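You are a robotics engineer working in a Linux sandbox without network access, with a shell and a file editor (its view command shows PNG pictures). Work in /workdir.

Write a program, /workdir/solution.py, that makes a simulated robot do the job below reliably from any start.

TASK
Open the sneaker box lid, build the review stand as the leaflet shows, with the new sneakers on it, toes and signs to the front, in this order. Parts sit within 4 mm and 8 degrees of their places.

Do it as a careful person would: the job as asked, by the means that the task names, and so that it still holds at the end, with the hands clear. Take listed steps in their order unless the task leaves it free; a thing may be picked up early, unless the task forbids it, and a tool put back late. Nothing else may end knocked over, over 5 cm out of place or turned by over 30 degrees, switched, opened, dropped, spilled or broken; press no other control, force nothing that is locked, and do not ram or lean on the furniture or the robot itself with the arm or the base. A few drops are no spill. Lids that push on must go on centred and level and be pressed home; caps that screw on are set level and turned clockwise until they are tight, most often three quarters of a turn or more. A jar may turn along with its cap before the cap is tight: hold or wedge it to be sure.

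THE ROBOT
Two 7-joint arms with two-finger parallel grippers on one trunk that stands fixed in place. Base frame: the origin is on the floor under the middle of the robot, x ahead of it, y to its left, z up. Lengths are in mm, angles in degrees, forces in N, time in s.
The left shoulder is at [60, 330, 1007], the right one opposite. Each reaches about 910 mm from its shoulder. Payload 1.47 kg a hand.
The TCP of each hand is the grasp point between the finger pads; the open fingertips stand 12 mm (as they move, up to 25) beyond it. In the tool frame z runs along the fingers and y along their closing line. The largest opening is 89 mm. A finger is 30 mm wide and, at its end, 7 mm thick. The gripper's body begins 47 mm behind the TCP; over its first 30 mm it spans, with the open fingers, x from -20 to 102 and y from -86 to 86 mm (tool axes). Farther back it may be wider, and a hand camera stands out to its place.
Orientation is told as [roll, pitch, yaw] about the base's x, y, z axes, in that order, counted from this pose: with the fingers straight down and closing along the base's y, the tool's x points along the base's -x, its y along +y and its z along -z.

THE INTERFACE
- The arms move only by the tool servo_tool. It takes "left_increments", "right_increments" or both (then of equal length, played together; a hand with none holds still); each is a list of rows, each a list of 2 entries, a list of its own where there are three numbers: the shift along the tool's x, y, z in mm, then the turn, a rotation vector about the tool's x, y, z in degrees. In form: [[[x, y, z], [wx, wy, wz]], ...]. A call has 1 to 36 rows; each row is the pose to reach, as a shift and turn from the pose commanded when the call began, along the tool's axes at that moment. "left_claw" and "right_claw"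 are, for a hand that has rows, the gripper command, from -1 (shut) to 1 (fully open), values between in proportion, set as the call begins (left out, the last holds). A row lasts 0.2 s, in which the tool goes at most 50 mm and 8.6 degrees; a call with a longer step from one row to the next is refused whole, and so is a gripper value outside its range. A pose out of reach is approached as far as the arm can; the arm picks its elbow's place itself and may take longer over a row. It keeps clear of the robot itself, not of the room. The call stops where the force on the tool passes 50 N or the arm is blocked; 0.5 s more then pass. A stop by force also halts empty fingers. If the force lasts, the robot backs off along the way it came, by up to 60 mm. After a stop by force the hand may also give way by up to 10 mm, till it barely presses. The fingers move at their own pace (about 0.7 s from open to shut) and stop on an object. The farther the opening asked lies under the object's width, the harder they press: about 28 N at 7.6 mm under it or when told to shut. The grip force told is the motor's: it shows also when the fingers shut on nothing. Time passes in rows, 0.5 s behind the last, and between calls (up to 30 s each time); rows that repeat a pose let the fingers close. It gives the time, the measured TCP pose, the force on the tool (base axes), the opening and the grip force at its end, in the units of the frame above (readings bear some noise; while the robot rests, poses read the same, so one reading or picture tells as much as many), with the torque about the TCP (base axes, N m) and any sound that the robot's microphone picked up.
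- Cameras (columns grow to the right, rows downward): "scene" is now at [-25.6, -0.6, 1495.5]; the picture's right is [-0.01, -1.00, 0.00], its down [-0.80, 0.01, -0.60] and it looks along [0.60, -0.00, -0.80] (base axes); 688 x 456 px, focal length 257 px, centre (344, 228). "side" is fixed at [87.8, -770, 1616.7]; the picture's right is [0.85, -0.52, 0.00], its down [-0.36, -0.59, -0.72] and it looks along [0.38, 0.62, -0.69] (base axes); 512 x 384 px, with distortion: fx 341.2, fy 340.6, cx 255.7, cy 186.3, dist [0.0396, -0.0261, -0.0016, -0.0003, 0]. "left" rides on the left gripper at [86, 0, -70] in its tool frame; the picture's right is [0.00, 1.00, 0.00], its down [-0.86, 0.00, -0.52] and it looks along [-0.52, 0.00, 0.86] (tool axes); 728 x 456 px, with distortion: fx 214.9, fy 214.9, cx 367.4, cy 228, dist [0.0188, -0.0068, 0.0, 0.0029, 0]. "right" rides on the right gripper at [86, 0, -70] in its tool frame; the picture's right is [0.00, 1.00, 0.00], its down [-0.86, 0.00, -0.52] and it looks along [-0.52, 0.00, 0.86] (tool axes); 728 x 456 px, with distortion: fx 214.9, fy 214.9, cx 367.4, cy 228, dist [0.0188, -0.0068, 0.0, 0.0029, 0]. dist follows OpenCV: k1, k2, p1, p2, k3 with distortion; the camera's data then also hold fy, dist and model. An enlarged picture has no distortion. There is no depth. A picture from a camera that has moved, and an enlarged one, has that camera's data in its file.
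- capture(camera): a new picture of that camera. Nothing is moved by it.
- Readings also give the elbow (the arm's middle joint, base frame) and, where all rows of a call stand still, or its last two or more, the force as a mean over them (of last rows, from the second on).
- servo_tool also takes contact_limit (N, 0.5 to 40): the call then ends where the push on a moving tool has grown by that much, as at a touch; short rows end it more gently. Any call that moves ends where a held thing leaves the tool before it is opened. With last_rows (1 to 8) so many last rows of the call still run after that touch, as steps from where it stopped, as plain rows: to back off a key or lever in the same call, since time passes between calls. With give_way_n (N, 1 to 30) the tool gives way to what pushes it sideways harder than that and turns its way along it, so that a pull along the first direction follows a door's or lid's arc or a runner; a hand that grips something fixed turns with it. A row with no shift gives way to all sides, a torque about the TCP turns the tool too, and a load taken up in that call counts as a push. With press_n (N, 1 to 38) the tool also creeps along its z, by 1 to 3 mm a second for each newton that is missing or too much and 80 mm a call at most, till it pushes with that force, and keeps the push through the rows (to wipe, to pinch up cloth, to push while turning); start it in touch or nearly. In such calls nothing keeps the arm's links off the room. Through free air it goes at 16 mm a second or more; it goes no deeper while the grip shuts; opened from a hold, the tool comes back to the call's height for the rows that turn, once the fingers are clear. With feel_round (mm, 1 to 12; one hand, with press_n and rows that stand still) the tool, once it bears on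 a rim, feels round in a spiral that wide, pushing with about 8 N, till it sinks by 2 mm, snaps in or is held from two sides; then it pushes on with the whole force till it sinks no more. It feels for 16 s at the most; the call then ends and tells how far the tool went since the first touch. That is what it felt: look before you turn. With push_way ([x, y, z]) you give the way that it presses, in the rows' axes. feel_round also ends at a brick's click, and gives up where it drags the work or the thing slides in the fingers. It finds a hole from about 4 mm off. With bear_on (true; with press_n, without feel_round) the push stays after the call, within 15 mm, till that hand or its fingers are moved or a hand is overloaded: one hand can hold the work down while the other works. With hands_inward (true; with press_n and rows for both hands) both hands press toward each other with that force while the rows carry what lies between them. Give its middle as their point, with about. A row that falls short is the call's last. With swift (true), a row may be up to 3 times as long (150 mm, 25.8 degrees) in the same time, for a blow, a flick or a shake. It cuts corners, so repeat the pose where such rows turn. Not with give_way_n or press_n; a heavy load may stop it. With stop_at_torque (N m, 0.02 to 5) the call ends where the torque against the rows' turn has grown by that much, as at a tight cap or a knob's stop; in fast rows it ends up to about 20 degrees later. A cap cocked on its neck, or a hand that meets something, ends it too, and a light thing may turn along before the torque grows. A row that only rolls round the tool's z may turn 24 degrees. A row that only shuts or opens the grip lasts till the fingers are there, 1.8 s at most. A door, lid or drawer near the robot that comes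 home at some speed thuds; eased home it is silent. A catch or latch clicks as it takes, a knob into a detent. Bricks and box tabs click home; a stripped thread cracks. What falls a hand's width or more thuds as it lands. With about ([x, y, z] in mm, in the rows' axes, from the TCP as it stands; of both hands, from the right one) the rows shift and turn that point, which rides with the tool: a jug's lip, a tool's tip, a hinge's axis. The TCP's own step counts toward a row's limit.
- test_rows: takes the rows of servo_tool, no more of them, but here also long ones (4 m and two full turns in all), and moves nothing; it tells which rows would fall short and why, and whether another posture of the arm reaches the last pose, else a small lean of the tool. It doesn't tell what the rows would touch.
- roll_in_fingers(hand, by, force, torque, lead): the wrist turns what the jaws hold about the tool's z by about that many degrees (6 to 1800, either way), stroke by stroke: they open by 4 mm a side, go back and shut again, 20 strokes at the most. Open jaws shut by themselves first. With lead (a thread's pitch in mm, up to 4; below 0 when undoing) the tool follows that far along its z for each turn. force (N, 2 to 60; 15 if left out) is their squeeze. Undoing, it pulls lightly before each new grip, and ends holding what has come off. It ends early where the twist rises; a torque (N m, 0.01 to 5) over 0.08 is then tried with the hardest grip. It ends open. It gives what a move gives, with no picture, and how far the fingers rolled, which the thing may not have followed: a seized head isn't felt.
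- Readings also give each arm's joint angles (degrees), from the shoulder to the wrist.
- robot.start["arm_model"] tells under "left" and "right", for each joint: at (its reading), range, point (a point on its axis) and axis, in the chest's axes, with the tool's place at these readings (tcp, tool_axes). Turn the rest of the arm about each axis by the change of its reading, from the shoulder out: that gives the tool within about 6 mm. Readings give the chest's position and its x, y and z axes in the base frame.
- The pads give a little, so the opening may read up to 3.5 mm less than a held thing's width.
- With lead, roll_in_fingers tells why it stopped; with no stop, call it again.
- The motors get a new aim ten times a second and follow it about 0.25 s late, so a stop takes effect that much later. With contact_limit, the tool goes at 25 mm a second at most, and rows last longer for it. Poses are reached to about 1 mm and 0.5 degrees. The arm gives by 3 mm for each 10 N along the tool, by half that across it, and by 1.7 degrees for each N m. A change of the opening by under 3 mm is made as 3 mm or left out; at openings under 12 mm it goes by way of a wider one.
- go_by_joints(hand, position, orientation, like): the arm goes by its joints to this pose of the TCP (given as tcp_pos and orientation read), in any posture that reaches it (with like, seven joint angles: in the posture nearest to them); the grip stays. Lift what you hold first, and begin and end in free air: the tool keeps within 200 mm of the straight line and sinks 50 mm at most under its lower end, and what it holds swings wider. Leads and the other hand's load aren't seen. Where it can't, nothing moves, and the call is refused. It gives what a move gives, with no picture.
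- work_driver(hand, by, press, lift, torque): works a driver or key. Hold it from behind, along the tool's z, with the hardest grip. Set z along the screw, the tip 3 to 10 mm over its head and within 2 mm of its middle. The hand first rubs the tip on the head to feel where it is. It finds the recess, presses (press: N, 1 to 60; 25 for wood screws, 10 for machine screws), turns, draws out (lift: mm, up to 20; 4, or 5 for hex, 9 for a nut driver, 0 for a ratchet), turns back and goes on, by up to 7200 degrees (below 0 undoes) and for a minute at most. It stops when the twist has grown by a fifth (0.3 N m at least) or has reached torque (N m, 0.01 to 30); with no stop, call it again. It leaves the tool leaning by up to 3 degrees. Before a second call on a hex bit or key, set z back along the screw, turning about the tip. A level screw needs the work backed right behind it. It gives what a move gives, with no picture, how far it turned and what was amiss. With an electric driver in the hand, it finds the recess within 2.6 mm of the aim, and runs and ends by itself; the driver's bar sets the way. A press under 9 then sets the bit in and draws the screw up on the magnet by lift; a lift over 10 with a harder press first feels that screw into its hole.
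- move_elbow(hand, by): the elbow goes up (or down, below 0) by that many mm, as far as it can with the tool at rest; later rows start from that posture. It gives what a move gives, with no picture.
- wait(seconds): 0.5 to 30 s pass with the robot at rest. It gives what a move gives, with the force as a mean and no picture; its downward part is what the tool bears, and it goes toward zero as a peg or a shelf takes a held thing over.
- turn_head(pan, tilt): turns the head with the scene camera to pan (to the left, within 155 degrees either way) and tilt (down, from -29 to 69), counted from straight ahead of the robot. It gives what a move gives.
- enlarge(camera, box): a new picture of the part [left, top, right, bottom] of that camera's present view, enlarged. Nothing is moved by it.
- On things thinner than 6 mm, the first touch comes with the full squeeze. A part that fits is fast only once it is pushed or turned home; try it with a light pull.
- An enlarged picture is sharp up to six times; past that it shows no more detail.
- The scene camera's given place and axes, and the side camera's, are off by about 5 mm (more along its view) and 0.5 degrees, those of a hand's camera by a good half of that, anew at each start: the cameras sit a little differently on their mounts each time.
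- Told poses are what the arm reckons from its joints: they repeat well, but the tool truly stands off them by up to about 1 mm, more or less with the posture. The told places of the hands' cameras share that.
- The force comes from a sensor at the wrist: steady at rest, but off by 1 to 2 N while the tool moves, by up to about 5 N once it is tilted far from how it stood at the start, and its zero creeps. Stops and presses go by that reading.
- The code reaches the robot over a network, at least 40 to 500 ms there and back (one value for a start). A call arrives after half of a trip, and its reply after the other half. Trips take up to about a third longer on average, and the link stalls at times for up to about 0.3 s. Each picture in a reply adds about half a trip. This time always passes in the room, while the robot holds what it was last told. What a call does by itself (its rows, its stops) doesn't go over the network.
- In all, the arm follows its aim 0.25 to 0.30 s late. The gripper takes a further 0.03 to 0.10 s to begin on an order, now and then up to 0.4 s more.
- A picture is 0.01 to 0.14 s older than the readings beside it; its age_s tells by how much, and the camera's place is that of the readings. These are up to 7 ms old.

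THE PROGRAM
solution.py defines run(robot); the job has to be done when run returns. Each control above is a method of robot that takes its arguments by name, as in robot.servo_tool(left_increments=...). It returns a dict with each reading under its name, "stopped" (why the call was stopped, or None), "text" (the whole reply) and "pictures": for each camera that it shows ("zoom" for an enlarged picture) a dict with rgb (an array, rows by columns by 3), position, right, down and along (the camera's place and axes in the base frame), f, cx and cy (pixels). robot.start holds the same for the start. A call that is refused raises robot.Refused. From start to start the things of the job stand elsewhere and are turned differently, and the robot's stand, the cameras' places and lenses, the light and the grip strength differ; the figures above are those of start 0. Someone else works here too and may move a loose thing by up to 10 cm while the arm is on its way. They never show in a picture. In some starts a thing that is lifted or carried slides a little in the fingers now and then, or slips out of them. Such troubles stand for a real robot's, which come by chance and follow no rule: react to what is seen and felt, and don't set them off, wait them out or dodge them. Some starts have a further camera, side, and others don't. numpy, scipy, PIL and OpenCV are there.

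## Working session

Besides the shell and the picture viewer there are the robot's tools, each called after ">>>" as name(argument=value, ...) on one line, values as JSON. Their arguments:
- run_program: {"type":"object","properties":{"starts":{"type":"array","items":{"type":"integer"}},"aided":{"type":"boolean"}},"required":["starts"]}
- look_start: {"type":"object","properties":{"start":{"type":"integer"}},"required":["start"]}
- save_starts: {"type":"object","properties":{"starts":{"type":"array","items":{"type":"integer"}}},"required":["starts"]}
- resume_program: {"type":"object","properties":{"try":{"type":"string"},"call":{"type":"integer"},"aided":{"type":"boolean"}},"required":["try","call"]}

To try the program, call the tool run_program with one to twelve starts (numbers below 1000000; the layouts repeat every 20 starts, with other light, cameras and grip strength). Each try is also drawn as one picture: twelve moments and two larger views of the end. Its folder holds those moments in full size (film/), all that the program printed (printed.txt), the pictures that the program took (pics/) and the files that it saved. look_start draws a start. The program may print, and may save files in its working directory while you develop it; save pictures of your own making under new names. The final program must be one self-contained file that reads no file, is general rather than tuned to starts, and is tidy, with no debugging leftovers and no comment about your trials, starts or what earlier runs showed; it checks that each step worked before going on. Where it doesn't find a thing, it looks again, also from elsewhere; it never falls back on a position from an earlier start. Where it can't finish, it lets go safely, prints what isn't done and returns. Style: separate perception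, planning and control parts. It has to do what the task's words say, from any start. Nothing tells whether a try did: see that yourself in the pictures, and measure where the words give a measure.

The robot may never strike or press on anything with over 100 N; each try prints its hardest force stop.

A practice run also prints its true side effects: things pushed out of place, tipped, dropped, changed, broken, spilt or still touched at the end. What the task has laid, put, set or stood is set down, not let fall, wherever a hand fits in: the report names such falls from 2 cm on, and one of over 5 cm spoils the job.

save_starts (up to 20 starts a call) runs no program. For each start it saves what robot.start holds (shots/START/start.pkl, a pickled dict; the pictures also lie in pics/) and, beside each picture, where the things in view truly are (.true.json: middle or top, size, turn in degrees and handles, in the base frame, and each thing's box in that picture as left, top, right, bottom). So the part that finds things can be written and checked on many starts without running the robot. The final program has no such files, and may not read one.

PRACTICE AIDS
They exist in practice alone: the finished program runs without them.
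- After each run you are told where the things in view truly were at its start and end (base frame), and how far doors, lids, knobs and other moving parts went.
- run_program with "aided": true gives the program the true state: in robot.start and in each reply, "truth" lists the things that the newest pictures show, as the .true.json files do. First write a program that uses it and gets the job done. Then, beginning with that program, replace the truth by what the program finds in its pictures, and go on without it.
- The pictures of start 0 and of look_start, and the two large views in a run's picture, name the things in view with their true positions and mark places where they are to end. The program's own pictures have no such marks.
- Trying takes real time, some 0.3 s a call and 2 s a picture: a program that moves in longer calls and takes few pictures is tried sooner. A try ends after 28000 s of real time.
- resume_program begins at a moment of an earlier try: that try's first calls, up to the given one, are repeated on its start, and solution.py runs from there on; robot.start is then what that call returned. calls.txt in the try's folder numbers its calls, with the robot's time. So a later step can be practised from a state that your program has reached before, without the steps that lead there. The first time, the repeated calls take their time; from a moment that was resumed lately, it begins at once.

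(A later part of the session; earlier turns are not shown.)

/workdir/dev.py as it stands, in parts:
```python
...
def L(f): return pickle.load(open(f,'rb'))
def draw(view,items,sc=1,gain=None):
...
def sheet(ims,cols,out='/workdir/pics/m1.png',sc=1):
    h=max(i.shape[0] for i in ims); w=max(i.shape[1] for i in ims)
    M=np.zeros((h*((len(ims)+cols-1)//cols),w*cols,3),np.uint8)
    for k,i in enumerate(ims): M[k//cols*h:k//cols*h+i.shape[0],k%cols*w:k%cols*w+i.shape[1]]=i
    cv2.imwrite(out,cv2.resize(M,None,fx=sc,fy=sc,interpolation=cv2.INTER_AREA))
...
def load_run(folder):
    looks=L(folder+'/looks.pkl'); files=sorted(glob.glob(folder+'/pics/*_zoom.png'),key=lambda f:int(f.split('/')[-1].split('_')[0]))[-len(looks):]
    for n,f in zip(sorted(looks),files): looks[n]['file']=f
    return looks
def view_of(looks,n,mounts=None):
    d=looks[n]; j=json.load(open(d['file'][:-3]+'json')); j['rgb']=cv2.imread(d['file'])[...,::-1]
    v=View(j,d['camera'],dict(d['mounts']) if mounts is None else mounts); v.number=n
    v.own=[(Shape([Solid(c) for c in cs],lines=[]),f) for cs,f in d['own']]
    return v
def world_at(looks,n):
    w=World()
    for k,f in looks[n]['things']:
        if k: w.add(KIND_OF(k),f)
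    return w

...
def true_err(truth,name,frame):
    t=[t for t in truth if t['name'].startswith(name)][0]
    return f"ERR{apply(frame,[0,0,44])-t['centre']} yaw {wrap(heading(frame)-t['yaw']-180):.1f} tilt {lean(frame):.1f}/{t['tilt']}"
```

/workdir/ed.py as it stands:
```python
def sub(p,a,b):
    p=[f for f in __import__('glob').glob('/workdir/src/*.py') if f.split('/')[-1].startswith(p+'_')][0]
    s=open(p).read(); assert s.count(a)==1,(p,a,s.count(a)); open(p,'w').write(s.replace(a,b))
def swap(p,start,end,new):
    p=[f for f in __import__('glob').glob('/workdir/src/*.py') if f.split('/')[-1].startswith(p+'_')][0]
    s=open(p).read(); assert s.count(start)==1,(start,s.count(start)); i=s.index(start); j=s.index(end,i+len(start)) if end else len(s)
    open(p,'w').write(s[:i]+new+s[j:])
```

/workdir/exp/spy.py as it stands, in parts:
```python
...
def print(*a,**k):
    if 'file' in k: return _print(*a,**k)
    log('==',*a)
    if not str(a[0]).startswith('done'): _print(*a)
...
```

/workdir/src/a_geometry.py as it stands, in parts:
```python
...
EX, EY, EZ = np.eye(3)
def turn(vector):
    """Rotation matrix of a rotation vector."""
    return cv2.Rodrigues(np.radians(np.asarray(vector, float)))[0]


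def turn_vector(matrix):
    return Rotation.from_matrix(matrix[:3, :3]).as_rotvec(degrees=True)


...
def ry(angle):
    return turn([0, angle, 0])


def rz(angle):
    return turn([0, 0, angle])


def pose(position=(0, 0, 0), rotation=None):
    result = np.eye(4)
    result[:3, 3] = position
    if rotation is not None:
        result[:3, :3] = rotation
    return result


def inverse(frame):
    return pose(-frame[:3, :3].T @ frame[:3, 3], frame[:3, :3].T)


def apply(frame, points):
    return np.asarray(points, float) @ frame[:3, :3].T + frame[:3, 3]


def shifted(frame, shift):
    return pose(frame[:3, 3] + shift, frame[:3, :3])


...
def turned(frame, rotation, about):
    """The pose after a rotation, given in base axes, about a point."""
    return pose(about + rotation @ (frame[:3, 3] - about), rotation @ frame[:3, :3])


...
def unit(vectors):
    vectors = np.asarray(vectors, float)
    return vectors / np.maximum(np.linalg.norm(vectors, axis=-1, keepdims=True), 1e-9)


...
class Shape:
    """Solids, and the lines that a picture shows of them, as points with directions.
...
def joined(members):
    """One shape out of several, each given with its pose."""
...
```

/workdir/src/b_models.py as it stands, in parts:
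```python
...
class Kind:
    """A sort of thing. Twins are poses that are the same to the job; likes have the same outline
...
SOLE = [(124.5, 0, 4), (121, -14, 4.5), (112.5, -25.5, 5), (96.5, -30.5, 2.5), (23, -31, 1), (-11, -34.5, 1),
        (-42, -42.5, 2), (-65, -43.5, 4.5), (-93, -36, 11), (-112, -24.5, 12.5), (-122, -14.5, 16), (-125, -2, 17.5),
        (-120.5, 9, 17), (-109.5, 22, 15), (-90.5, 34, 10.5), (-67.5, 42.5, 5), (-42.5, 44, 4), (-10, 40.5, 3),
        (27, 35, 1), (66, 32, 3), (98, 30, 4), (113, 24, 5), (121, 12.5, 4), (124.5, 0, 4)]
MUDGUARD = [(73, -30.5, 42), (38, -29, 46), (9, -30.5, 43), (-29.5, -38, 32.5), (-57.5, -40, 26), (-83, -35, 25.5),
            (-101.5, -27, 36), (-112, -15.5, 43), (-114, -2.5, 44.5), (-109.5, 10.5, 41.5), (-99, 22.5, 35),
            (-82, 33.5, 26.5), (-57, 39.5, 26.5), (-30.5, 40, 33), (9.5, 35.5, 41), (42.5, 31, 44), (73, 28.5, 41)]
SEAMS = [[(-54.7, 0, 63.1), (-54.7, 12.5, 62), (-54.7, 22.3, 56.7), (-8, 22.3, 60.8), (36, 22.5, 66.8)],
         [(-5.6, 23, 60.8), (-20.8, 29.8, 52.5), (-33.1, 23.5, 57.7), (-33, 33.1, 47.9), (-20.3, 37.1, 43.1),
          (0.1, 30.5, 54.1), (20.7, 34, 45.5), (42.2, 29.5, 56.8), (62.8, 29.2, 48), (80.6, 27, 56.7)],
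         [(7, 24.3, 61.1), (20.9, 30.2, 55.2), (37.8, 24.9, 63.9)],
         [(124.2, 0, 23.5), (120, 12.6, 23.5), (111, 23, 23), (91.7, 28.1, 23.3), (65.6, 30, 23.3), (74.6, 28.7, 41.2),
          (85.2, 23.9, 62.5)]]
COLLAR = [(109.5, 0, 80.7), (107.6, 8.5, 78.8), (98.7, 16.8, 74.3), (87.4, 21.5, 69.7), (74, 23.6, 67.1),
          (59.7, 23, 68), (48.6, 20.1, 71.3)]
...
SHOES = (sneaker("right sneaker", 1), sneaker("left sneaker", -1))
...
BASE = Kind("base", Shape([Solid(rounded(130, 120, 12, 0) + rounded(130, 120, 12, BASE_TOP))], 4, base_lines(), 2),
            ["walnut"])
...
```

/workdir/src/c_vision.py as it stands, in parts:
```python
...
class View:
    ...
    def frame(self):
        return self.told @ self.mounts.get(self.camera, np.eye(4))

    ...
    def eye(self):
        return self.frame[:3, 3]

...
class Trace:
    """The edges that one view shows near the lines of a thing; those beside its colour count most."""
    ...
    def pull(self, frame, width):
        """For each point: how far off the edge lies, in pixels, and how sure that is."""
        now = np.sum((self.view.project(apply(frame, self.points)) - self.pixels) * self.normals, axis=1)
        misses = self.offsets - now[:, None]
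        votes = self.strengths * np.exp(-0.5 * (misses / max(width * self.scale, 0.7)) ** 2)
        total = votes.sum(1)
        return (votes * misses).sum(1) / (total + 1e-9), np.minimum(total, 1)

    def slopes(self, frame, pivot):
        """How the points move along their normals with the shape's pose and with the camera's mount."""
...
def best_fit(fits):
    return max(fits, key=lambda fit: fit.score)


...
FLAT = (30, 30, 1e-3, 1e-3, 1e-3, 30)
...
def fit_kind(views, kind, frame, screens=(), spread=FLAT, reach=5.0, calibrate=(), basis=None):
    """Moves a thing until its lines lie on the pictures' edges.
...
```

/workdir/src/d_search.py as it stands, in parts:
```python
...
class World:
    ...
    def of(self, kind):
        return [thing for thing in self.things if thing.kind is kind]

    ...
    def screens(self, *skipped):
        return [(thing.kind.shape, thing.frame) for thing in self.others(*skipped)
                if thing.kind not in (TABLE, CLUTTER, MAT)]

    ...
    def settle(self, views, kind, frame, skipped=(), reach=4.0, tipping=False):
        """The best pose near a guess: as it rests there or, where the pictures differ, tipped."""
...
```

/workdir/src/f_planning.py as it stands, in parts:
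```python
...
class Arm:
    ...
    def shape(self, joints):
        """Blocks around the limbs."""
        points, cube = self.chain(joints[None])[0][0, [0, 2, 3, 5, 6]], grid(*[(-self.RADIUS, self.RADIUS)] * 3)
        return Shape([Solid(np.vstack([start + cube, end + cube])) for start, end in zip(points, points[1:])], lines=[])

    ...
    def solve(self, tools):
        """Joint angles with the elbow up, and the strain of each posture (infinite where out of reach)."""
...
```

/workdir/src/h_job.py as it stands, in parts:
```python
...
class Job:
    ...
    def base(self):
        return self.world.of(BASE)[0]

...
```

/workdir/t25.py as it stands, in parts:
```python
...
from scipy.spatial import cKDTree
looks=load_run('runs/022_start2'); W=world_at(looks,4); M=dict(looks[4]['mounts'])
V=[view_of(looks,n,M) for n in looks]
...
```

View /workdir/pics/m1.png

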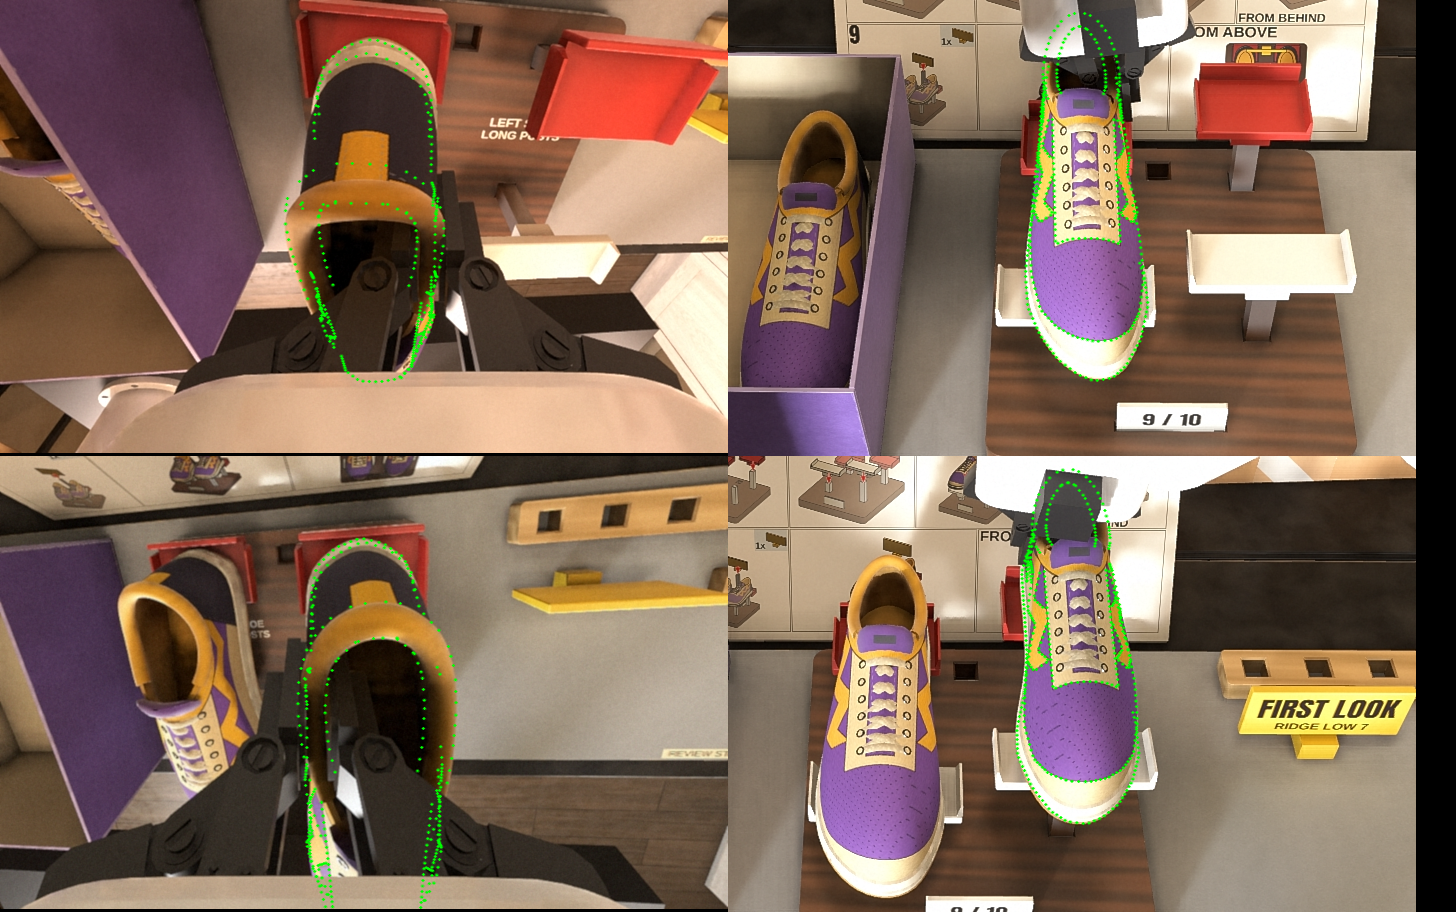

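```bash
cd /workdir && cat > t26.py <<'E'
from dev import *
looks=load_run('runs/021_start2'); ims=[]
def squashed(kind,hold,s,mode):
    T=inverse(hold); a={'tool':T[:3,1],'own':EY,'mix':unit(T[:3,1]*[1,1,-.3])}[mode]
    A=np.eye(4); A[:3,:3]-=(1-s)*np.outer(a,a); A[:3,3]=(1-s)*a*(a@T[:3,3])
    sh=joined([(kind.shape,A)]); sh.ways=unit(sh.ways)
    return Kind(kind.name,sh,kind.colours)
for (a,b),foot in (((290,291),0),((315,316),1),((319,320),1)):
    h0=h=[h for h in looks[a]['hands'].values() if h[3]][0]; W=world_at(looks,a)
    if a==319: h=(h[0],0,[q for q in looks[315]['hands'].values() if q[3]][0][2])
    vs=[view_of(looks,n) for n in (a,b)]
    for v in vs: v.own=[o for o in v.own if not np.allclose(o[1],h0[0]@h0[2])]
    for mode in ('tool','own','mix'):
      for s in (.85,.865,.88):
        kind=squashed(SHOES[foot],h[2],s,mode)
        f=best_fit(fit_kind(vs,kind,h[0]@h[2],W.screens(),(3,1.5,3,3,4,3),reach,basis=h[0]) for reach in (2,5)); d=inverse(h[0]@h[2])@f.frame
        print(a,mode,s,f'{f.score:.2f}',d[:3,3],turn_vector(d),true_err(looks[b]['truth'],('right trail','left trail')[foot],f.frame))
print('standing')
for ns,foot in (((282,),0),((306,),1),((299,300),0),((328,329),1),((333,),1),((347,351,352),1),((343,),1)):
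    W=world_at(looks,ns[0]); vs=[view_of(looks,n) for n in ns]; nm=('right trail','left trail')[foot]; t=[t for t in looks[ns[-1]]['truth'] if t['name'].startswith(nm)][0]
    me=min(W.of(SHOES[0]),key=lambda s:np.linalg.norm(s.middle-t['centre'])) if np.min([np.linalg.norm(s.middle-t['centre']) for s in W.of(SHOES[0])])<50 else None
    g=pose(np.array(t['centre'])-[0,0,44]+[2,-2,0],rz(t['yaw']-180+1))
    for k in SHOES:
        f=W.settle(vs,k,g,[me],tipping=True); print(ns,k.name,f'{f.score:.2f}',f.count,true_err(looks[ns[-1]]['truth'],nm,f.frame),turn_vector(f.frame))
E
python3 t26.py
```

```text
290 tool 0.85 0.45 [-1.96 -1.07 -3.12] [ 0.2  -0.59  0.8 ] ERR[-0.86  1.1   0.02] yaw 0.0 tilt 0.4/3
290 tool 0.865 0.48 [-1.75 -1.4  -2.87] [ 0.56 -0.58  0.79] ERR[-0.65  0.5   0.28] yaw -0.0 tilt 0.7/3
290 tool 0.88 0.48 [-0.73 -3.18 -3.55] [-0.75 -1.01  0.78] ERR[ 0.04 -0.27 -0.42] yaw -0.0 tilt 1.1/3
290 own 0.85 0.45 [-1.43 -1.84 -2.17] [ 0.89 -1.08  1.97] ERR[-0.7  -0.2   0.96] yaw 1.2 tilt 1.2/3
290 own 0.865 0.49 [-1.12 -2.49 -2.16] [ 0.35 -1.19  1.87] ERR[-0.48 -0.44  0.98] yaw 1.1 tilt 1.0/3
290 own 0.88 0.49 [-1.24 -2.7  -2.77] [ 0.51 -0.61  1.73] ERR[-0.16 -0.77  0.37] yaw 0.9 tilt 0.6/3
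290 mix 0.85 0.46 [-1.47 -0.83 -2.36] [ 0.83 -0.99  1.18] ERR[-0.68  0.86  0.77] yaw 0.4 tilt 1.1/3
290 mix 0.865 0.48 [-1.2  -1.42 -2.59] [ 0.64 -0.74  1.21] ERR[-0.21  0.42  0.55] yaw 0.4 tilt 0.8/3
290 mix 0.88 0.50 [ 0.4  -2.85 -3.39] [-0.3  -1.46  1.07] ERR[ 0.82 -0.3  -0.27] yaw 0.3 tilt 1.3/3
315 tool 0.85 0.57 [-3.49  0.07  3.62] [-0.83  2.4  -0.69] ERR[-2.2  -0.45  2.63] yaw -0.0 tilt 2.6/1
315 tool 0.865 0.56 [-4.59  0.86  3.78] [-0.57  2.95 -0.84] ERR[-2.87  0.12  2.77] yaw -0.2 tilt 3.0/1
315 tool 0.88 0.39 [-2.43  1.75  0.05] [ 0.65  1.09 -0.27] ERR[-2.14  0.08 -0.92] yaw 0.4 tilt 1.1/1
315 own 0.85 0.54 [-3.73  1.27  3.72] [-0.77  2.62 -1.94] ERR[-2.27  0.68  2.71] yaw -1.3 tilt 2.8/1
315 own 0.865 0.55 [-4.26  2.14  3.79] [-0.16  2.85 -1.7 ] ERR[-2.64  1.07  2.77] yaw -1.0 tilt 2.8/1
315 own 0.88 0.38 [-4.16  2.16  1.24] [ 0.09  2.29 -1.49] ERR[-2.96  0.9   0.25] yaw -0.8 tilt 2.3/1
315 mix 0.85 0.55 [-3.13 -0.48  4.03] [-1.56  2.27 -0.97] ERR[-1.93 -0.45  3.03] yaw -0.3 tilt 2.9/1
315 mix 0.865 0.56 [-4.26  1.42  4.21] [-0.15  2.81 -0.94] ERR[-2.66  0.37  3.2 ] yaw -0.3 tilt 2.8/1
315 mix 0.88 0.39 [-1.49  2.07  0.25] [ 0.89  0.57 -0.29] ERR[-1.61  0.22 -0.72] yaw 0.4 tilt 0.8/1
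319 tool 0.85 0.56 [-4.51  0.07  4.77] [-0.54  3.16 -0.35] ERR[-2.94  0.48  3.17] yaw -0.7 tilt 8.8/11
319 tool 0.865 0.57 [-4.95  1.07  4.77] [-0.03  3.39 -0.48] ERR[-3.2   1.08  3.05] yaw -0.9 tilt 8.2/11
319 tool 0.88 0.39 [-4.47  1.23  0.61] [-0.02  2.33 -0.59] ERR[-2.99  0.72 -1.06] yaw -0.8 tilt 8.8/11
319 own 0.85 0.55 [-4.05  1.62  4.71] [-0.23  3.02 -1.48] ERR[-2.58  1.77  3.01] yaw -1.8 tilt 8.6/11
319 own 0.865 0.55 [-4.58  2.28  4.63] [ 0.32  3.22 -1.3 ] ERR[-2.95  1.98  2.84] yaw -1.6 tilt 8.0/11
319 own 0.88 0.37 [-3.99  2.6   0.77] [ 0.51  2.19 -1.37] ERR[-2.65  1.69 -0.97] yaw -1.6 tilt 8.5/11
319 mix 0.85 0.55 [-4.09  0.81  4.93] [-0.04  2.95 -0.54] ERR[-2.71  0.86  3.33] yaw -0.9 tilt 8.5/11
319 mix 0.865 0.57 [-4.76  1.77  4.96] [ 0.59  3.3  -0.52] ERR[-3.11  1.33  3.23] yaw -0.9 tilt 7.7/11
319 mix 0.88 0.47 [-4.98  2.14  3.5 ] [ 0.72  3.13 -0.52] ERR[-3.27  1.42  1.72] yaw -0.8 tilt 7.7/11
standing
(282,) right sneaker 0.66 297 ERR[ 0.74 -0.89  0.79] yaw 0.0 tilt 1.3/0 [-0.4   1.18  0.03]
(282,) left sneaker 0.56 312 ERR[ 1.37 -0.9   0.  ] yaw 0.1 tilt 0.0/0 [0.   0.   0.12]
(306,) right sneaker 0.49 298 ERR[-2.04 -0.86  0.  ] yaw -0.3 tilt 0.0/0 [ 0.    0.   -0.31]
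(306,) left sneaker 0.64 280 ERR[-2.31 -0.86  0.8 ] yaw -0.4 tilt 0.6/0 [-0.07  0.63 -0.36]
(299, 300) right sneaker 0.63 715 ERR[ 0.91 -0.54  0.  ] yaw 0.2 tilt 0.0/0 [ 0.    0.   -1.84]
(299, 300) left sneaker 0.54 745 ERR[ 0.86 -0.57  0.  ] yaw 0.2 tilt 0.0/0 [ 0.   0.  -1.8]
(328, 329) right sneaker 0.43 645 ERR[-1.7   0.03 -0.  ] yaw 0.3 tilt 0.0/1 [0.   0.   3.27]
(328, 329) left sneaker 0.50 630 ERR[ 1.38  0.21 -0.  ] yaw -0.1 tilt 0.0/1 [0.   0.   2.92]
(333,) right sneaker 0.52 312 ERR[-0.99  0.15 -0.  ] yaw 0.2 tilt 0.0/1 [ 0.   -0.    3.23]
(333,) left sneaker 0.52 321 ERR[-1.06  0.16  0.  ] yaw 0.3 tilt 0.0/1 [0.   0.   3.25]
(347, 351, 352) right sneaker 0.53 1054 ERR[-0.87  0.02 -0.  ] yaw 0.4 tilt 0.0/1 [ 0.   -0.    3.42]
(347, 351, 352) left sneaker 0.56 1055 ERR[-0.85  0.14 -0.  ] yaw 0.3 tilt 0.0/1 [ 0.   -0.    3.32]
(343,) right sneaker 0.54 361 ERR[-1.29  0.26 -0.  ] yaw 0.2 tilt 0.0/1 [0.   0.   3.24]
(343,) left sneaker 0.56 377 ERR[-1.27  0.31 -0.  ] yaw 0.2 tilt 0.0/1 [0.   0.   3.21]
```

```bash
cd /workdir && grep "track base" runs/021_start2/log.txt | head -30 | cut -c1-110; cat > t28.py <<'E'
from dev import *
looks=load_run('runs/021_start2'); ref=L('pics/shoe_fit.pkl')[3]
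W=world_at(looks,57); base=W.of(BASE)[0]
for side,cal,extra in (('right',(9,12,15),(77,103,111)),('left',(34,37,41),(270,277))):
  for ex in [()]+[(e,) for e in extra]:
    M={}; vs=[view_of(looks,n,M) for n in cal+ex]
    for v in vs: v.own+=[s for s in world_at(looks,max(v.number,57)).screens() if s[0] is not BASE.shape]
    f=fit_kind(vs,BASE,base.frame,[],FLAT,6,[side]); d=inverse(ref[side])@M[side]
    print(side,ex,[round(np.linalg.norm(v.eye-base.frame[:3,3]-[0,0,24])) for v in vs],f'{f.score:.2f}',M[side][:3,3],turn_vector(M[side]),'vs scan',d[:3,3],turn_vector(d),f.frame[:3,3])
E
python3 t28.py
```

```text
   25 #15   track base [15] True 0.47 n508 [0.7 0.5] ERR[-0.9 -0.5 -0. ] yaw0 tilt 0.0/0
   88 #37   track base [37] True 0.73 n490 [3.2 0.2] ERR[ 2.3  0.3 -0. ] yaw0 tilt 0.0/0
  162 #78   track base [77] True 0.72 n292 [2.1 0.3] ERR[-0.7  0.6 -0. ] yaw0 tilt 0.0/0
  179 #89   track base [88] True 0.79 n216 [0.4 0. ] ERR[-0.4  0.3 -0. ] yaw0 tilt 0.0/0
  203 #104   track base [103] True 0.76 n325 [1.8 0.4] ERR[ 1.4  0.1 -0. ] yaw0 tilt 0.0/0
  215 #112   track base [111] True 0.85 n214 [0.4 0.1] ERR[ 1.   0.1 -0. ] yaw0 tilt 0.0/0
  243 #127   track base [126] True 0.56 n300 [1.1 0. ] ERR[ 0.2 -0.7 -0. ] yaw0 tilt 0.0/0
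  253 #133   track base [132] True 0.72 n308 [0.6 0.2] ERR[-0.3 -0.4 -0. ] yaw0 tilt 0.0/0
  276 #146   track base [145] True 0.77 n188 [0.5 0. ] ERR[-0.3  0.1 -0. ] yaw0 tilt 0.0/0
  289 #155   track base [154] True 0.87 n154 [0.1 0. ] ERR[-0.4  0.2  0. ] yaw0 tilt 0.0/0
  313 #169   track base [168] True 0.73 n211 [0.5 0.1] ERR[-0.8 -0.1  0. ] yaw0 tilt 0.0/0
  323 #176   track base [175] True 0.83 n168 [0.3 0. ] ERR[-0.5 -0.1  0. ] yaw0 tilt 0.0/0
  341 #188   track base [187] True 0.81 n208 [0.5 0.1] ERR[-0.4  0.4  0. ] yaw0 tilt 0.0/0
  351 #195   track base [194] True 0.85 n174 [0.3 0.1] ERR[-0.5  0.1  0. ] yaw0 tilt 0.0/0
  372 #208   track base [207] True 0.61 n223 [0.2 0.2] ERR[-0.7  0.1  0. ] yaw0 tilt 0.0/0
  382 #215   track base [214] True 0.74 n238 [0.5 0.1] ERR[-0.8 -0.4  0. ] yaw0 tilt 0.0/0
  398 #226   track base [225] True 0.66 n164 [0.9 0.2] ERR[-0.9  0.5  0. ] yaw-0 tilt 0.0/0
  408 #233   track base [232] True 0.74 n222 [0.4 0.1] ERR[-1.2  0.3  0. ] yaw0 tilt 0.0/0
  429 #246   track base [245] True 0.76 n164 [1.5 0.1] ERR[0.3 0.1 0. ] yaw0 tilt 0.0/0
  438 #252   track base [251] True 0.83 n137 [0.8 0.1] ERR[-0.4  0.6  0. ] yaw0 tilt 0.0/0
  469 #271   track base [270] True 0.66 n165 [1.6 0.3] ERR[ 0.9 -0.4  0. ] yaw0 tilt 0.0/0
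  480 #278   track base [277] True 0.79 n182 [0.6 0.3] ERR[0.6 0.1 0. ] yaw0 tilt 0.0/0
  499 #291   track base [290] True 0.71 n131 [1.5 0.5] ERR[ 1.8 -0.8  0. ] yaw1 tilt 0.0/0
  511 #300   track base [299] True 0.76 n181 [0.2 0.9] ERR[ 1.8 -0.6  0. ] yaw0 tilt 0.0/0
  537 #316   track base [315] True 0.54 n35 [2.2 1.7] ERR[-0.3 -0.4  0. ] yaw-0 tilt 0.0/0
  540 #320   track base [319] True 0.52 n49 [0.9 2.7] ERR[-1.2 -0.3  0. ] yaw0 tilt 0.0/0
  553 #329   track base [328] True 0.62 n49 [0.4 4.6] ERR[-0.8 -0.4  0.1] yaw0 tilt 0.0/0
right () [314, 313, 315] 0.77 [-1.61 -0.59  6.4 ] [-0.   -0.2  -0.03] vs scan [ 1.42  0.6  -0.41] [-0.06 -0.15  0.15] [494.13 -59.84 716.  ]
right (77,) [314, 313, 315, 194] 0.77 [-1.82 -0.48  6.48] [ 0.02 -0.19  0.04] vs scan [ 1.21  0.71 -0.33] [-0.04 -0.14  0.21] [494.15 -59.8  716.  ]
right (103,) [314, 313, 315, 200] 0.70 [-1.39 -0.54  6.39] [ 0.01 -0.28  0.16] vs scan [ 1.64  0.65 -0.42] [-0.05 -0.24  0.34] [494.15 -59.84 716.  ]
right (111,) [314, 313, 315, 216] 0.72 [-1.72 -0.51  6.42] [ 0.   -0.17 -0.08] vs scan [ 1.3   0.68 -0.39] [-0.06 -0.12  0.1 ] [494.11 -59.9  716.  ]
left () [319, 320, 564] 0.75 [ 0.69 -0.43 -0.06] [-0.28 -0.19  0.32] vs scan [ 1.5  -1.07 -1.24] [-0.12 -0.31  0.19] [496.28 -60.47 716.  ]
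left (270,) [319, 320, 563, 256] 0.74 [ 1.08 -0.12 -0.1 ] [-0.25 -0.22  0.33] vs scan [ 1.89 -0.76 -1.28] [-0.08 -0.35  0.19] [496.26 -60.67 716.  ]
left (277,) [319, 320, 564, 276] 0.77 [ 0.62 -0.36  0.  ] [-0.27 -0.17  0.34] vs scan [ 1.44 -1.   -1.18] [-0.1 -0.3  0.2] [496.33 -60.5  716.  ]
```

```bash
cd /workdir && python3 - <<'E'
from ed import *
sub('a','''    return pose(-frame[:3, :3].T @ frame[:3, 3], frame[:3, :3].T)''','''    return np.linalg.inv(frame)''')
E
cat > t26.py <<'E'
from dev import *
looks=load_run('runs/021_start2'); ims=[]
def ortho(F): return pose(F[:3,3],Rotation.from_matrix(F[:3,:3]).as_matrix())
for (a,b),foot in (((290,291),0),((315,316),1),((319,320),1)):
    h0=h=[h for h in looks[a]['hands'].values() if h[3]][0]; W=world_at(looks,a)
    if a==319: h=(h[0],0,[q for q in looks[315]['hands'].values() if q[3]][0][2])
    vs=[view_of(looks,n) for n in (a,b)]
    for v in vs: v.own=[o for o in v.own if not np.allclose(o[1],h0[0]@h0[2])]
    hold=ortho(h[2])
    for s in (.82,.835,.85,.865,.88,.895):
        S=inverse(hold)@np.diag([1,s,1,1])@hold
        f=best_fit(fit_kind(vs,SHOES[foot],h[0]@hold@S,W.screens(),(3,1.5,3,3,4,3),reach,basis=h[0]) for reach in (2,5)); F=f.frame@inverse(S); d=inverse(h[0]@hold)@F
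        print(a,s,f'{f.score:.2f}',d[:3,3],turn_vector(d),true_err(looks[b]['truth'],('right trail','left trail')[foot],F))
        if s==.865 and a<319: ims.append(draw(vs[0],[(SHOES[foot].shape,f.frame)],2)[:700,450:1050])
sheet(ims,2)
E
python3 t26.py
```

```text
290 0.82 0.43 [ 1.58  1.79 -1.34] [ 1.57 -2.55 -0.54] ERR[1.15 2.93 1.74] yaw -1.4 tilt 2.8/3
290 0.835 0.45 [ 1.66  0.75 -2.31] [ 1.26 -2.83 -0.14] ERR[1.03 2.12 0.77] yaw -1.0 tilt 2.9/3
290 0.85 0.47 [-1.72 -0.07 -2.59] [ 1.25 -1.08  0.96] ERR[-1.    1.29  0.54] yaw 0.1 tilt 1.5/3
290 0.865 0.51 [-1.56 -1.14 -2.61] [ 0.8  -0.83  0.95] ERR[-0.64  0.57  0.53] yaw 0.1 tilt 1.0/3
290 0.88 0.49 [-0.61 -2.97 -3.4 ] [-0.64 -1.05  0.79] ERR[ 0.13 -0.15 -0.27] yaw -0.0 tilt 1.1/3
290 0.895 0.46 [-0.54 -2.94 -3.28] [-0.21 -0.78  0.78] ERR[ 0.41 -0.44 -0.14] yaw -0.0 tilt 0.6/3
315 0.82 0.48 [ 1.55 -1.53  3.47] [-1.92 -0.36 -0.78] ERR[ 0.74 -1.17  2.5 ] yaw -0.1 tilt 2.2/1
315 0.835 0.54 [-0.3  -1.71  3.63] [-1.93  0.67 -0.51] ERR[-0.32 -1.36  2.66] yaw 0.2 tilt 2.3/1
315 0.85 0.57 [-1.32 -0.96  3.32] [-1.69  1.2  -0.69] ERR[-0.93 -0.81  2.34] yaw -0.0 tilt 2.3/1
315 0.865 0.58 [-3.38  0.41  3.79] [-0.95  2.35 -0.9 ] ERR[-2.13 -0.02  2.79] yaw -0.2 tilt 2.6/1
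315 0.88 0.40 [-3.72  0.67  1.3 ] [-0.46  2.06 -0.73] ERR[-2.69 -0.15  0.31] yaw -0.1 tilt 2.2/1
315 0.895 0.36 [-1.02  1.32 -1.68] [-0.19  0.05 -0.56] ERR[-1.53  0.3  -2.63] yaw 0.1 tilt 0.5/1
319 0.82 0.50 [ 0.39 -1.44  3.7 ] [-1.78  0.29 -0.78] ERR[-0.13 -0.14  2.58] yaw -0.8 tilt 11.4/11
319 0.835 0.53 [-0.07 -1.07  3.23] [-1.59  0.5  -0.6 ] ERR[-0.36  0.01  2.06] yaw -0.6 tilt 11.2/11
319 0.85 0.59 [-0.7  -1.11  3.21] [-1.68  1.16 -0.38] ERR[-0.48  0.04  2.01] yaw -0.5 tilt 10.8/11
319 0.865 0.57 [-3.94  0.73  4.31] [-0.33  2.93 -0.55] ERR[-2.5   0.92  2.72] yaw -0.9 tilt 8.7/11
319 0.88 0.40 [-4.14  1.18  1.9 ] [-0.08  2.44 -0.6 ] ERR[-2.76  0.88  0.26] yaw -0.9 tilt 8.8/11
319 0.895 0.38 [-2.55  2.17 -0.51] [ 0.87  1.14 -0.23] ERR[-1.86  0.87 -2.04] yaw -0.3 tilt 8.9/11
```

View /workdir/pics/m1.png

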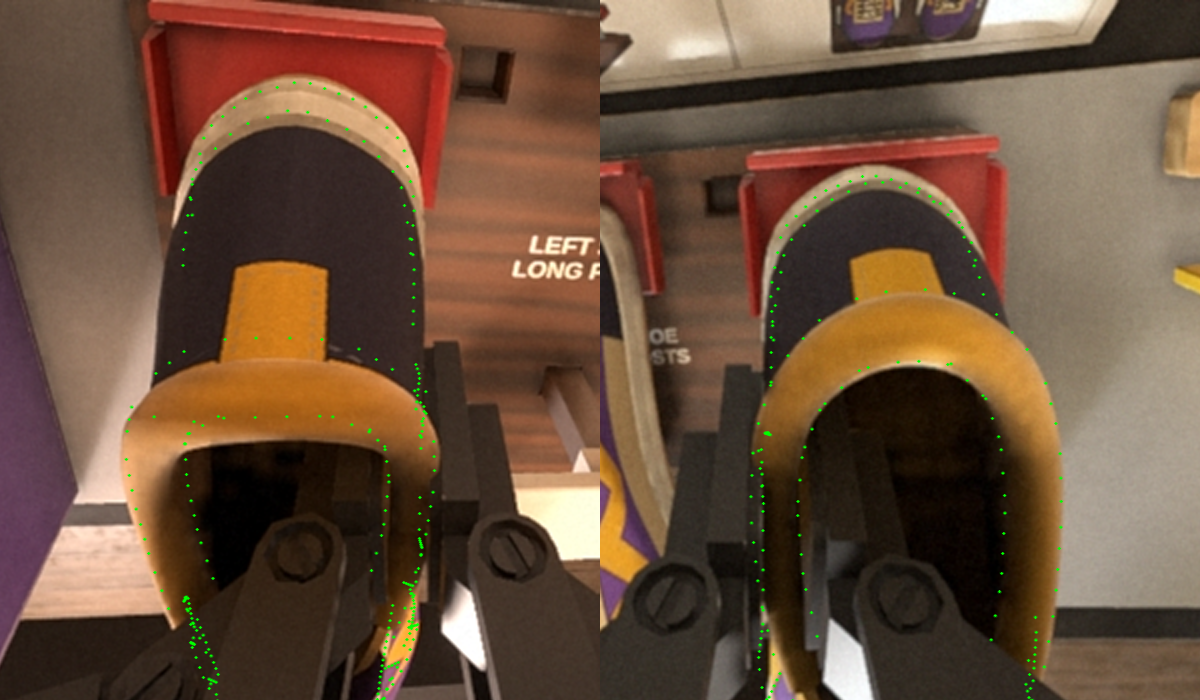

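```bash
cd /workdir && cat > t29.py <<'E'
from dev import *
from scipy.spatial import cKDTree
def ortho(F): return pose(F[:3,3],Rotation.from_matrix(F[:3,:3]).as_matrix())
A_=load_run('runs/022_start2'); B_=load_run('runs/021_start2'); M=dict(A_[4]['mounts'])
W=world_at(A_,4); W.things=[t for t in W.things if t.kind not in SHOES]; base=W.of(BASE)[0]; scr=W.screens()
FR=pose((494,3.5,782),rz(-1.6)); FL=pose((500,-129,822.5),rz(3.2))
groups=[dict(F=FR,foot=1,views=[view_of(A_,n,M) for n in A_]+[view_of(B_,n,M) for n in (299,300,328,329,333,336,339,343)],prior=[1e4,.01,1e4,1e4,1e4,.01],S=np.eye(4)),
        dict(F=FL,foot=-1,views=[view_of(B_,n,M) for n in (328,329,333,336,339,343,347,351,355)],prior=[3,3,3,1,1,1],S=np.eye(4))]
for (a,b),foot in (((290,291),1),((315,316),-1),((319,320),-1)):
    h0=[h for h in B_[a]['hands'].values() if h[3]][0]; hold=ortho([q for q in B_[315 if a==319 else a]['hands'].values() if q[3]][0][2]); vs=[view_of(B_,n,M) for n in (a,b)]
    for v in vs: v.own=[o for o in v.own if not np.allclose(o[1],h0[0]@h0[2])]
    t=[t for t in B_[b]['truth'] if t['name'].startswith('right trail' if foot>0 else 'left trail')][0]
    F=h0[0]@hold
    if a==290: F=turned(F,ry(-2.7),h0[0][:3,3])
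    F=shifted(F,t['centre']-apply(F,[0,0,44]))
    groups.append(dict(F=F,foot=foot,views=vs,prior=[2,2,2,.5,.5,.5],S=inverse(hold)@np.diag([1,.86,1,1])@hold,hold=hold,s=.86,truth=B_[b]['truth']))
for g in groups: g['d']=np.zeros(6)
lines=dict(sole=SOLE,mud=MUDGUARD,panel=SEAMS[0],zig=SEAMS[1],zig2=SEAMS[2],heel=[(121.5,0,23.5),(118,11.5,23.5),(109.5,21.5,23)]+SEAMS[3][3:],tab=[(117.5,0,52),(116.5,7,52),(112,7,73)],collar=COLLAR)
ASYM=('mud','sole')
names=list(lines); X=np.vstack([lines[k] for k in names]).astype(float); X0=X.copy(); start=dict(zip(names,np.cumsum([0]+[len(lines[k]) for k in names]))); rad=4.5
def shape_for(foot):
    P=[];Wy=[];I=[];T=[];Sg=[];B=[];G=[]
    for k in names:
        for i in range(start[k],start[k]+len(lines[k])-1):
            n=max(1,round(np.linalg.norm(X0[i+1]-X0[i])/1.5)); t=(np.arange(n)+.5)/n
            for sg in ((foot,) if k in ASYM else (1,-1)):
              for b in ((1,-1) if k=='collar' else (0,)):
                m=np.array([1,sg,1]); P.append((X[i]+np.outer(t,X[i+1]-X[i]))*m); Wy.append(np.tile(unit(X[i+1]-X[i])*m,(n,1))); I+=[i]*n; T+=list(t); Sg+=[sg]*n; B+=[b]*n; G+=[k]*n
    sh=Shape(SHOES[foot<0].shape.solids,lines=[],sunk=3); sh.points=np.vstack(P); sh.ways=np.vstack(Wy); sh.bulges=rad*np.array(B)
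    return sh,*map(np.array,(I,T,Sg,B,G))
allv=[(g,v) for g in groups for v in g['views']]; off=np.zeros((len(allv),3)); Mm={c:np.zeros(6) for c in ('left','right','scene')}
for w in (3,3,3,2,2,2,2,1.5,1.5,1.5,1,1,1,.7,.7,.7,.5,.5,.5):
    nx=X.size; iF=nx+1; iM=iF+7*len(groups); iV=iM+18; N=iV+3*len(allv); A=np.zeros((N,N)); b=np.zeros(N); sup=collections.defaultdict(list)
    A[:nx,:nx]+=np.eye(nx)*.5; b[:nx]-=.5*(X-X0).ravel(); A[nx,nx]+=1
    for i in np.flatnonzero(X0[:,1]==0): A[3*i+1,3*i+1]+=1e6
    for j,g in enumerate(groups):
        k=iF+7*j; A[k:k+7,k:k+7]+=np.diag(g['prior']+[1e3 if 'hold' in g else 1e12]); b[k:k+6]-=g['prior']*g['d']
    for j,c in enumerate(Mm): d=np.array([1.]*3+[25]*3); A[iM+6*j:iM+6*j+6,iM+6*j:iM+6*j+6]+=np.diag(d); b[iM+6*j:iM+6*j+6]-=d*Mm[c]
    A[iV:,iV:]+=np.eye(N-iV)*20; b[iV:]-=20*off.ravel(); shapes={f:shape_for(f) for f in (1,-1)}
    for vi,(g,v) in enumerate(allv):
        Fv=shifted(g['F']@g['S'],off[vi]); sh,I,T,Sg,B,G=shapes[g['foot']]; j=list(Mm).index(v.camera); k=iF+7*[q is g for q in groups].index(True)
        D=B[:,None]*unit(np.cross(sh.ways,sh.points-apply(inverse(Fv),v.eye))); others=[(SHOES[0].shape,FR)] if g is not groups[0] and v.number>295 else []
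        if v.number>321: others+=[(SHOES[1].shape,FL)] if g is not groups[1] else []
        for kind,fr,sc in [(Kind('s',sh),Fv,scr+others),(BASE,shifted(base.frame,off[vi]),W.screens(base)+others+[(sh,Fv)])]:
            t=Trace(v,kind,fr,sc,2*w)
            if not len(t.points): continue
            m,wt=t.pull(fr,w*.6); bp,bm=t.slopes(fr,apply(g['F'],[0,0,44])); J=np.zeros((len(m),N)); J[:,iM+6*j:iM+6*j+6]=bm; J[:,iV+3*vi:iV+3*vi+3]=bp[:,:3]
            if kind is not BASE:
                idx=cKDTree(sh.points+rad*D).query(t.points)[1]; q=bp[:,:3]@Fv[:3,:3]; J[:,nx]=(q*D[idx]).sum(1)
                if 'hold' in g: J[:,k+6]=(bp[:,:3]@(g['F']@inverse(g['hold']))[:3,1])*apply(g['hold'],t.points)[:,1]
                q=q*np.c_[np.ones(len(idx)),Sg[idx],np.ones(len(idx))]; r=np.arange(len(m))
                for c in range(3): J[r,3*I[idx]+c]+=q[:,c]*(1-T[idx]); J[r,3*I[idx]+3+c]+=q[:,c]*T[idx]
                J[:,k:k+6]=bp
                for n in names: sup[n]+=list(wt[G[idx]==n])
            w2=.3*wt/(.3*t.scale+.3)**2; A+=J.T@(J*w2[:,None]); b+=J.T@(w2*m)
    s=np.linalg.solve(A,b); X+=s[:nx].reshape(-1,3); rad+=s[nx]; off+=s[iV:].reshape(-1,3)
    for j,g in enumerate(groups):
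        d=s[iF+7*j:iF+7*j+7]; g['d']+=d[:6]; g['F']=shifted(turned(g['F'],turn(d[3:6]),apply(g['F'],[0,0,44])),d[:3])
        if 'hold' in g: g['s']+=d[6]; g['S']=inverse(g['hold'])@np.diag([1,g['s'],1,1])@g['hold']
    for j,c in enumerate(Mm): d=s[iM+6*j:iM+6*j+6]; Mm[c]+=d; M[c]=M[c]@pose(d[:3],turn(d[3:]))
print({k:round(float(np.mean(sup[k])),2) for k in names},rad,Mm)
for g in groups: print(g['d'],g.get('s'),true_err(g['truth'],'right trail' if g['foot']>0 else 'left trail',g['F']) if 'truth' in g else '')
for k in names: print(k,[tuple(p) for p in X[start[k]:start[k]+len(lines[k])].round(1).tolist()])
sheet([draw(g['views'][0],[(shape_for(g['foot'])[0],g['F']@g['S'])],2)[:700,450:1050] for g in groups[2:4]],2)
E
time python3 t29.py
```

```text
{'sole': 0.56, 'mud': 0.6, 'panel': 0.71, 'zig': 0.55, 'zig2': 0.77, 'heel': 0.63, 'tab': 0.32, 'collar': 0.63} 4.5389278329808755 {'left': array([-1.1 ,  0.91,  1.55,  0.16,  0.13,  0.1 ]), 'right': array([-1.81, -0.47,  0.89,  0.18,  0.39, -0.  ]), 'scene': array([ 1.33,  8.12, -2.26,  0.53, -0.11, -0.42])}
[-0.   -0.01  0.   -0.   -0.    0.01] None 
[ 0.46  0.73  0.24  1.2  -0.12  0.38] None 
[ 0.86  0.28 -0.62  0.46 -0.42  1.22] 0.8735583499088999 ERR[ 0.86  0.28 -0.62] yaw 0.4 tilt 3.0/3
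[ 1.09 -0.09  0.64 -0.77  0.33 -0.01] 0.8689632404400157 ERR[ 1.09 -0.09  0.64] yaw 0.7 tilt 1.1/1
[ 1.07  0.68  0.55 -0.81  0.4  -0.05] 0.8692442880171786 ERR[1.07 0.68 0.55] yaw 0.1 tilt 10.6/11
sole [(123.9, 0.0, 5.3), (120.4, -14.0, 8.7), (111.4, -26.1, 7.0), (96.3, -31.4, 5.0), (22.1, -31.2, 0.8), (-9.8, -34.8, 1.9), (-41.9, -42.7, 3.8), (-65.2, -43.8, 5.2), (-93.4, -36.3, 12.0), (-113.5, -26.7, 14.8), (-121.7, -15.2, 15.4), (-124.9, -2.0, 18.2), (-120.0, 9.5, 16.9), (-109.7, 22.1, 15.4), (-90.0, 34.3, 10.7), (-67.6, 42.2, 10.4), (-42.7, 44.3, 6.6), (-9.6, 42.2, 7.6), (28.0, 36.3, 3.1), (64.7, 32.5, 6.1), (96.8, 31.8, 5.8), (112.0, 24.4, 6.7), (120.4, 14.2, 8.1), (124.8, -0.0, 4.9)]
mud [(73.0, -29.8, 41.5), (38.2, -26.3, 45.5), (9.3, -30.1, 41.1), (-31.3, -38.4, 32.7), (-57.6, -40.1, 26.8), (-82.6, -35.3, 26.3), (-101.2, -27.5, 36.8), (-112.1, -16.0, 43.8), (-114.0, -3.3, 44.8), (-109.6, 10.4, 41.8), (-98.2, 23.3, 34.5), (-81.7, 33.3, 26.4), (-57.2, 39.4, 27.1), (-30.8, 40.1, 32.9), (9.5, 35.5, 41.4), (42.5, 31.2, 44.5), (73.1, 29.3, 42.5)]
panel [(-54.7, 0.0, 63.2), (-54.8, 13.1, 61.9), (-54.9, 22.2, 56.7), (-6.6, 22.2, 60.8), (36.0, 22.5, 66.9)]
zig [(-5.6, 23.2, 61.0), (-20.7, 29.7, 52.6), (-33.3, 23.4, 57.9), (-33.1, 33.1, 47.9), (-20.5, 37.0, 43.3), (-0.1, 30.4, 54.1), (19.2, 34.4, 46.5), (41.9, 28.1, 56.6), (61.9, 30.1, 48.7), (80.4, 26.7, 57.1)]
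zig2 [(6.9, 24.5, 61.0), (20.5, 29.9, 55.1), (37.7, 24.9, 64.1)]
heel [(120.8, 0.0, 24.5), (116.6, 12.9, 25.8), (108.4, 23.0, 23.7), (95.2, 27.6, 23.3), (65.2, 29.9, 23.8), (73.6, 28.4, 41.0), (84.7, 24.1, 62.8)]
tab [(118.8, 0.0, 50.2), (116.6, 7.5, 50.9), (110.6, 6.4, 72.6)]
collar [(109.0, -0.0, 80.7), (106.3, 8.9, 78.6), (98.9, 16.0, 74.4), (88.6, 20.9, 70.1), (75.5, 23.4, 67.0), (60.8, 23.2, 67.4), (48.4, 20.3, 70.9)]
real	0m24.585s
user	0m47.101s
sys	0m0.251s
```

View /workdir/pics/m1.png

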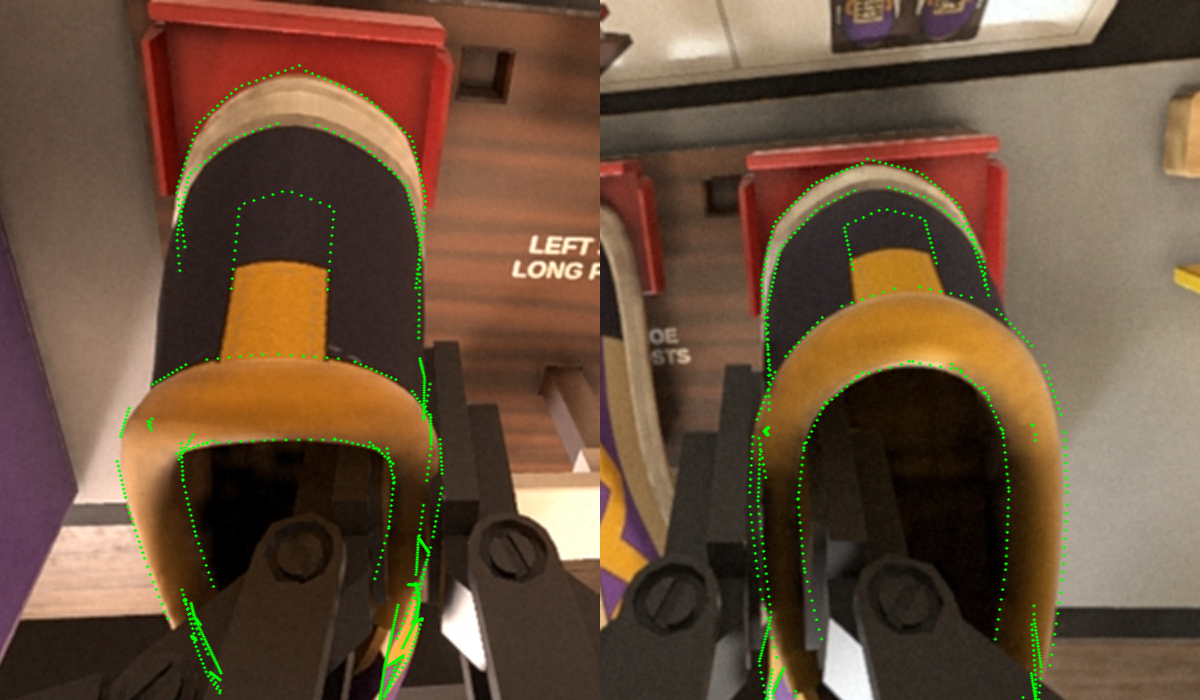

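```bash
cd /workdir && sed -i 's/tab=\[(117.5,0,52),(116.5,7,52),(112,7,73)\]/tab=[(115,0,62),(113.8,7,62),(110.6,6.6,72)]/' t29.py && python3 t29.py | grep -E "^\{|^\[|^tab|^heel|^collar" | cut -c1-260
```

```text
{'sole': 0.57, 'mud': 0.6, 'panel': 0.71, 'zig': 0.55, 'zig2': 0.77, 'heel': 0.63, 'tab': 0.77, 'collar': 0.63} 4.54071097275497 {'left': array([-1.12,  0.87,  1.59,  0.15,  0.13,  0.11]), 'right': array([-1.82, -0.45,  0.92,  0.18,  0.4 , -0.  ]), 'scene': ar
[-0.   -0.01  0.   -0.   -0.    0.01] None 
[ 0.51  0.74  0.26  1.2  -0.12  0.38] None 
[ 0.91  0.28 -0.66  0.45 -0.43  1.22] 0.8738919926065443 ERR[ 0.91  0.28 -0.66] yaw 0.4 tilt 3.0/3
[ 1.11 -0.07  0.64 -0.77  0.31 -0.01] 0.8693572586119401 ERR[ 1.11 -0.07  0.64] yaw 0.7 tilt 1.1/1
[ 1.09  0.7   0.56 -0.8   0.38 -0.04] 0.8695020583385058 ERR[1.09 0.7  0.56] yaw 0.1 tilt 10.6/11
heel [(120.9, 0.0, 24.3), (116.5, 13.0, 25.8), (108.4, 23.0, 23.6), (95.2, 27.6, 23.3), (65.2, 29.9, 23.8), (73.6, 28.4, 41.0), (84.7, 24.0, 62.8)]
tab [(115.3, 0.0, 62.7), (113.9, 6.6, 61.7), (110.0, 7.1, 71.8)]
collar [(109.0, -0.0, 80.6), (106.2, 8.8, 78.6), (99.0, 15.9, 74.4), (88.6, 20.9, 70.1), (75.5, 23.4, 67.0), (60.8, 23.2, 67.4), (48.4, 20.3, 70.9)]
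```

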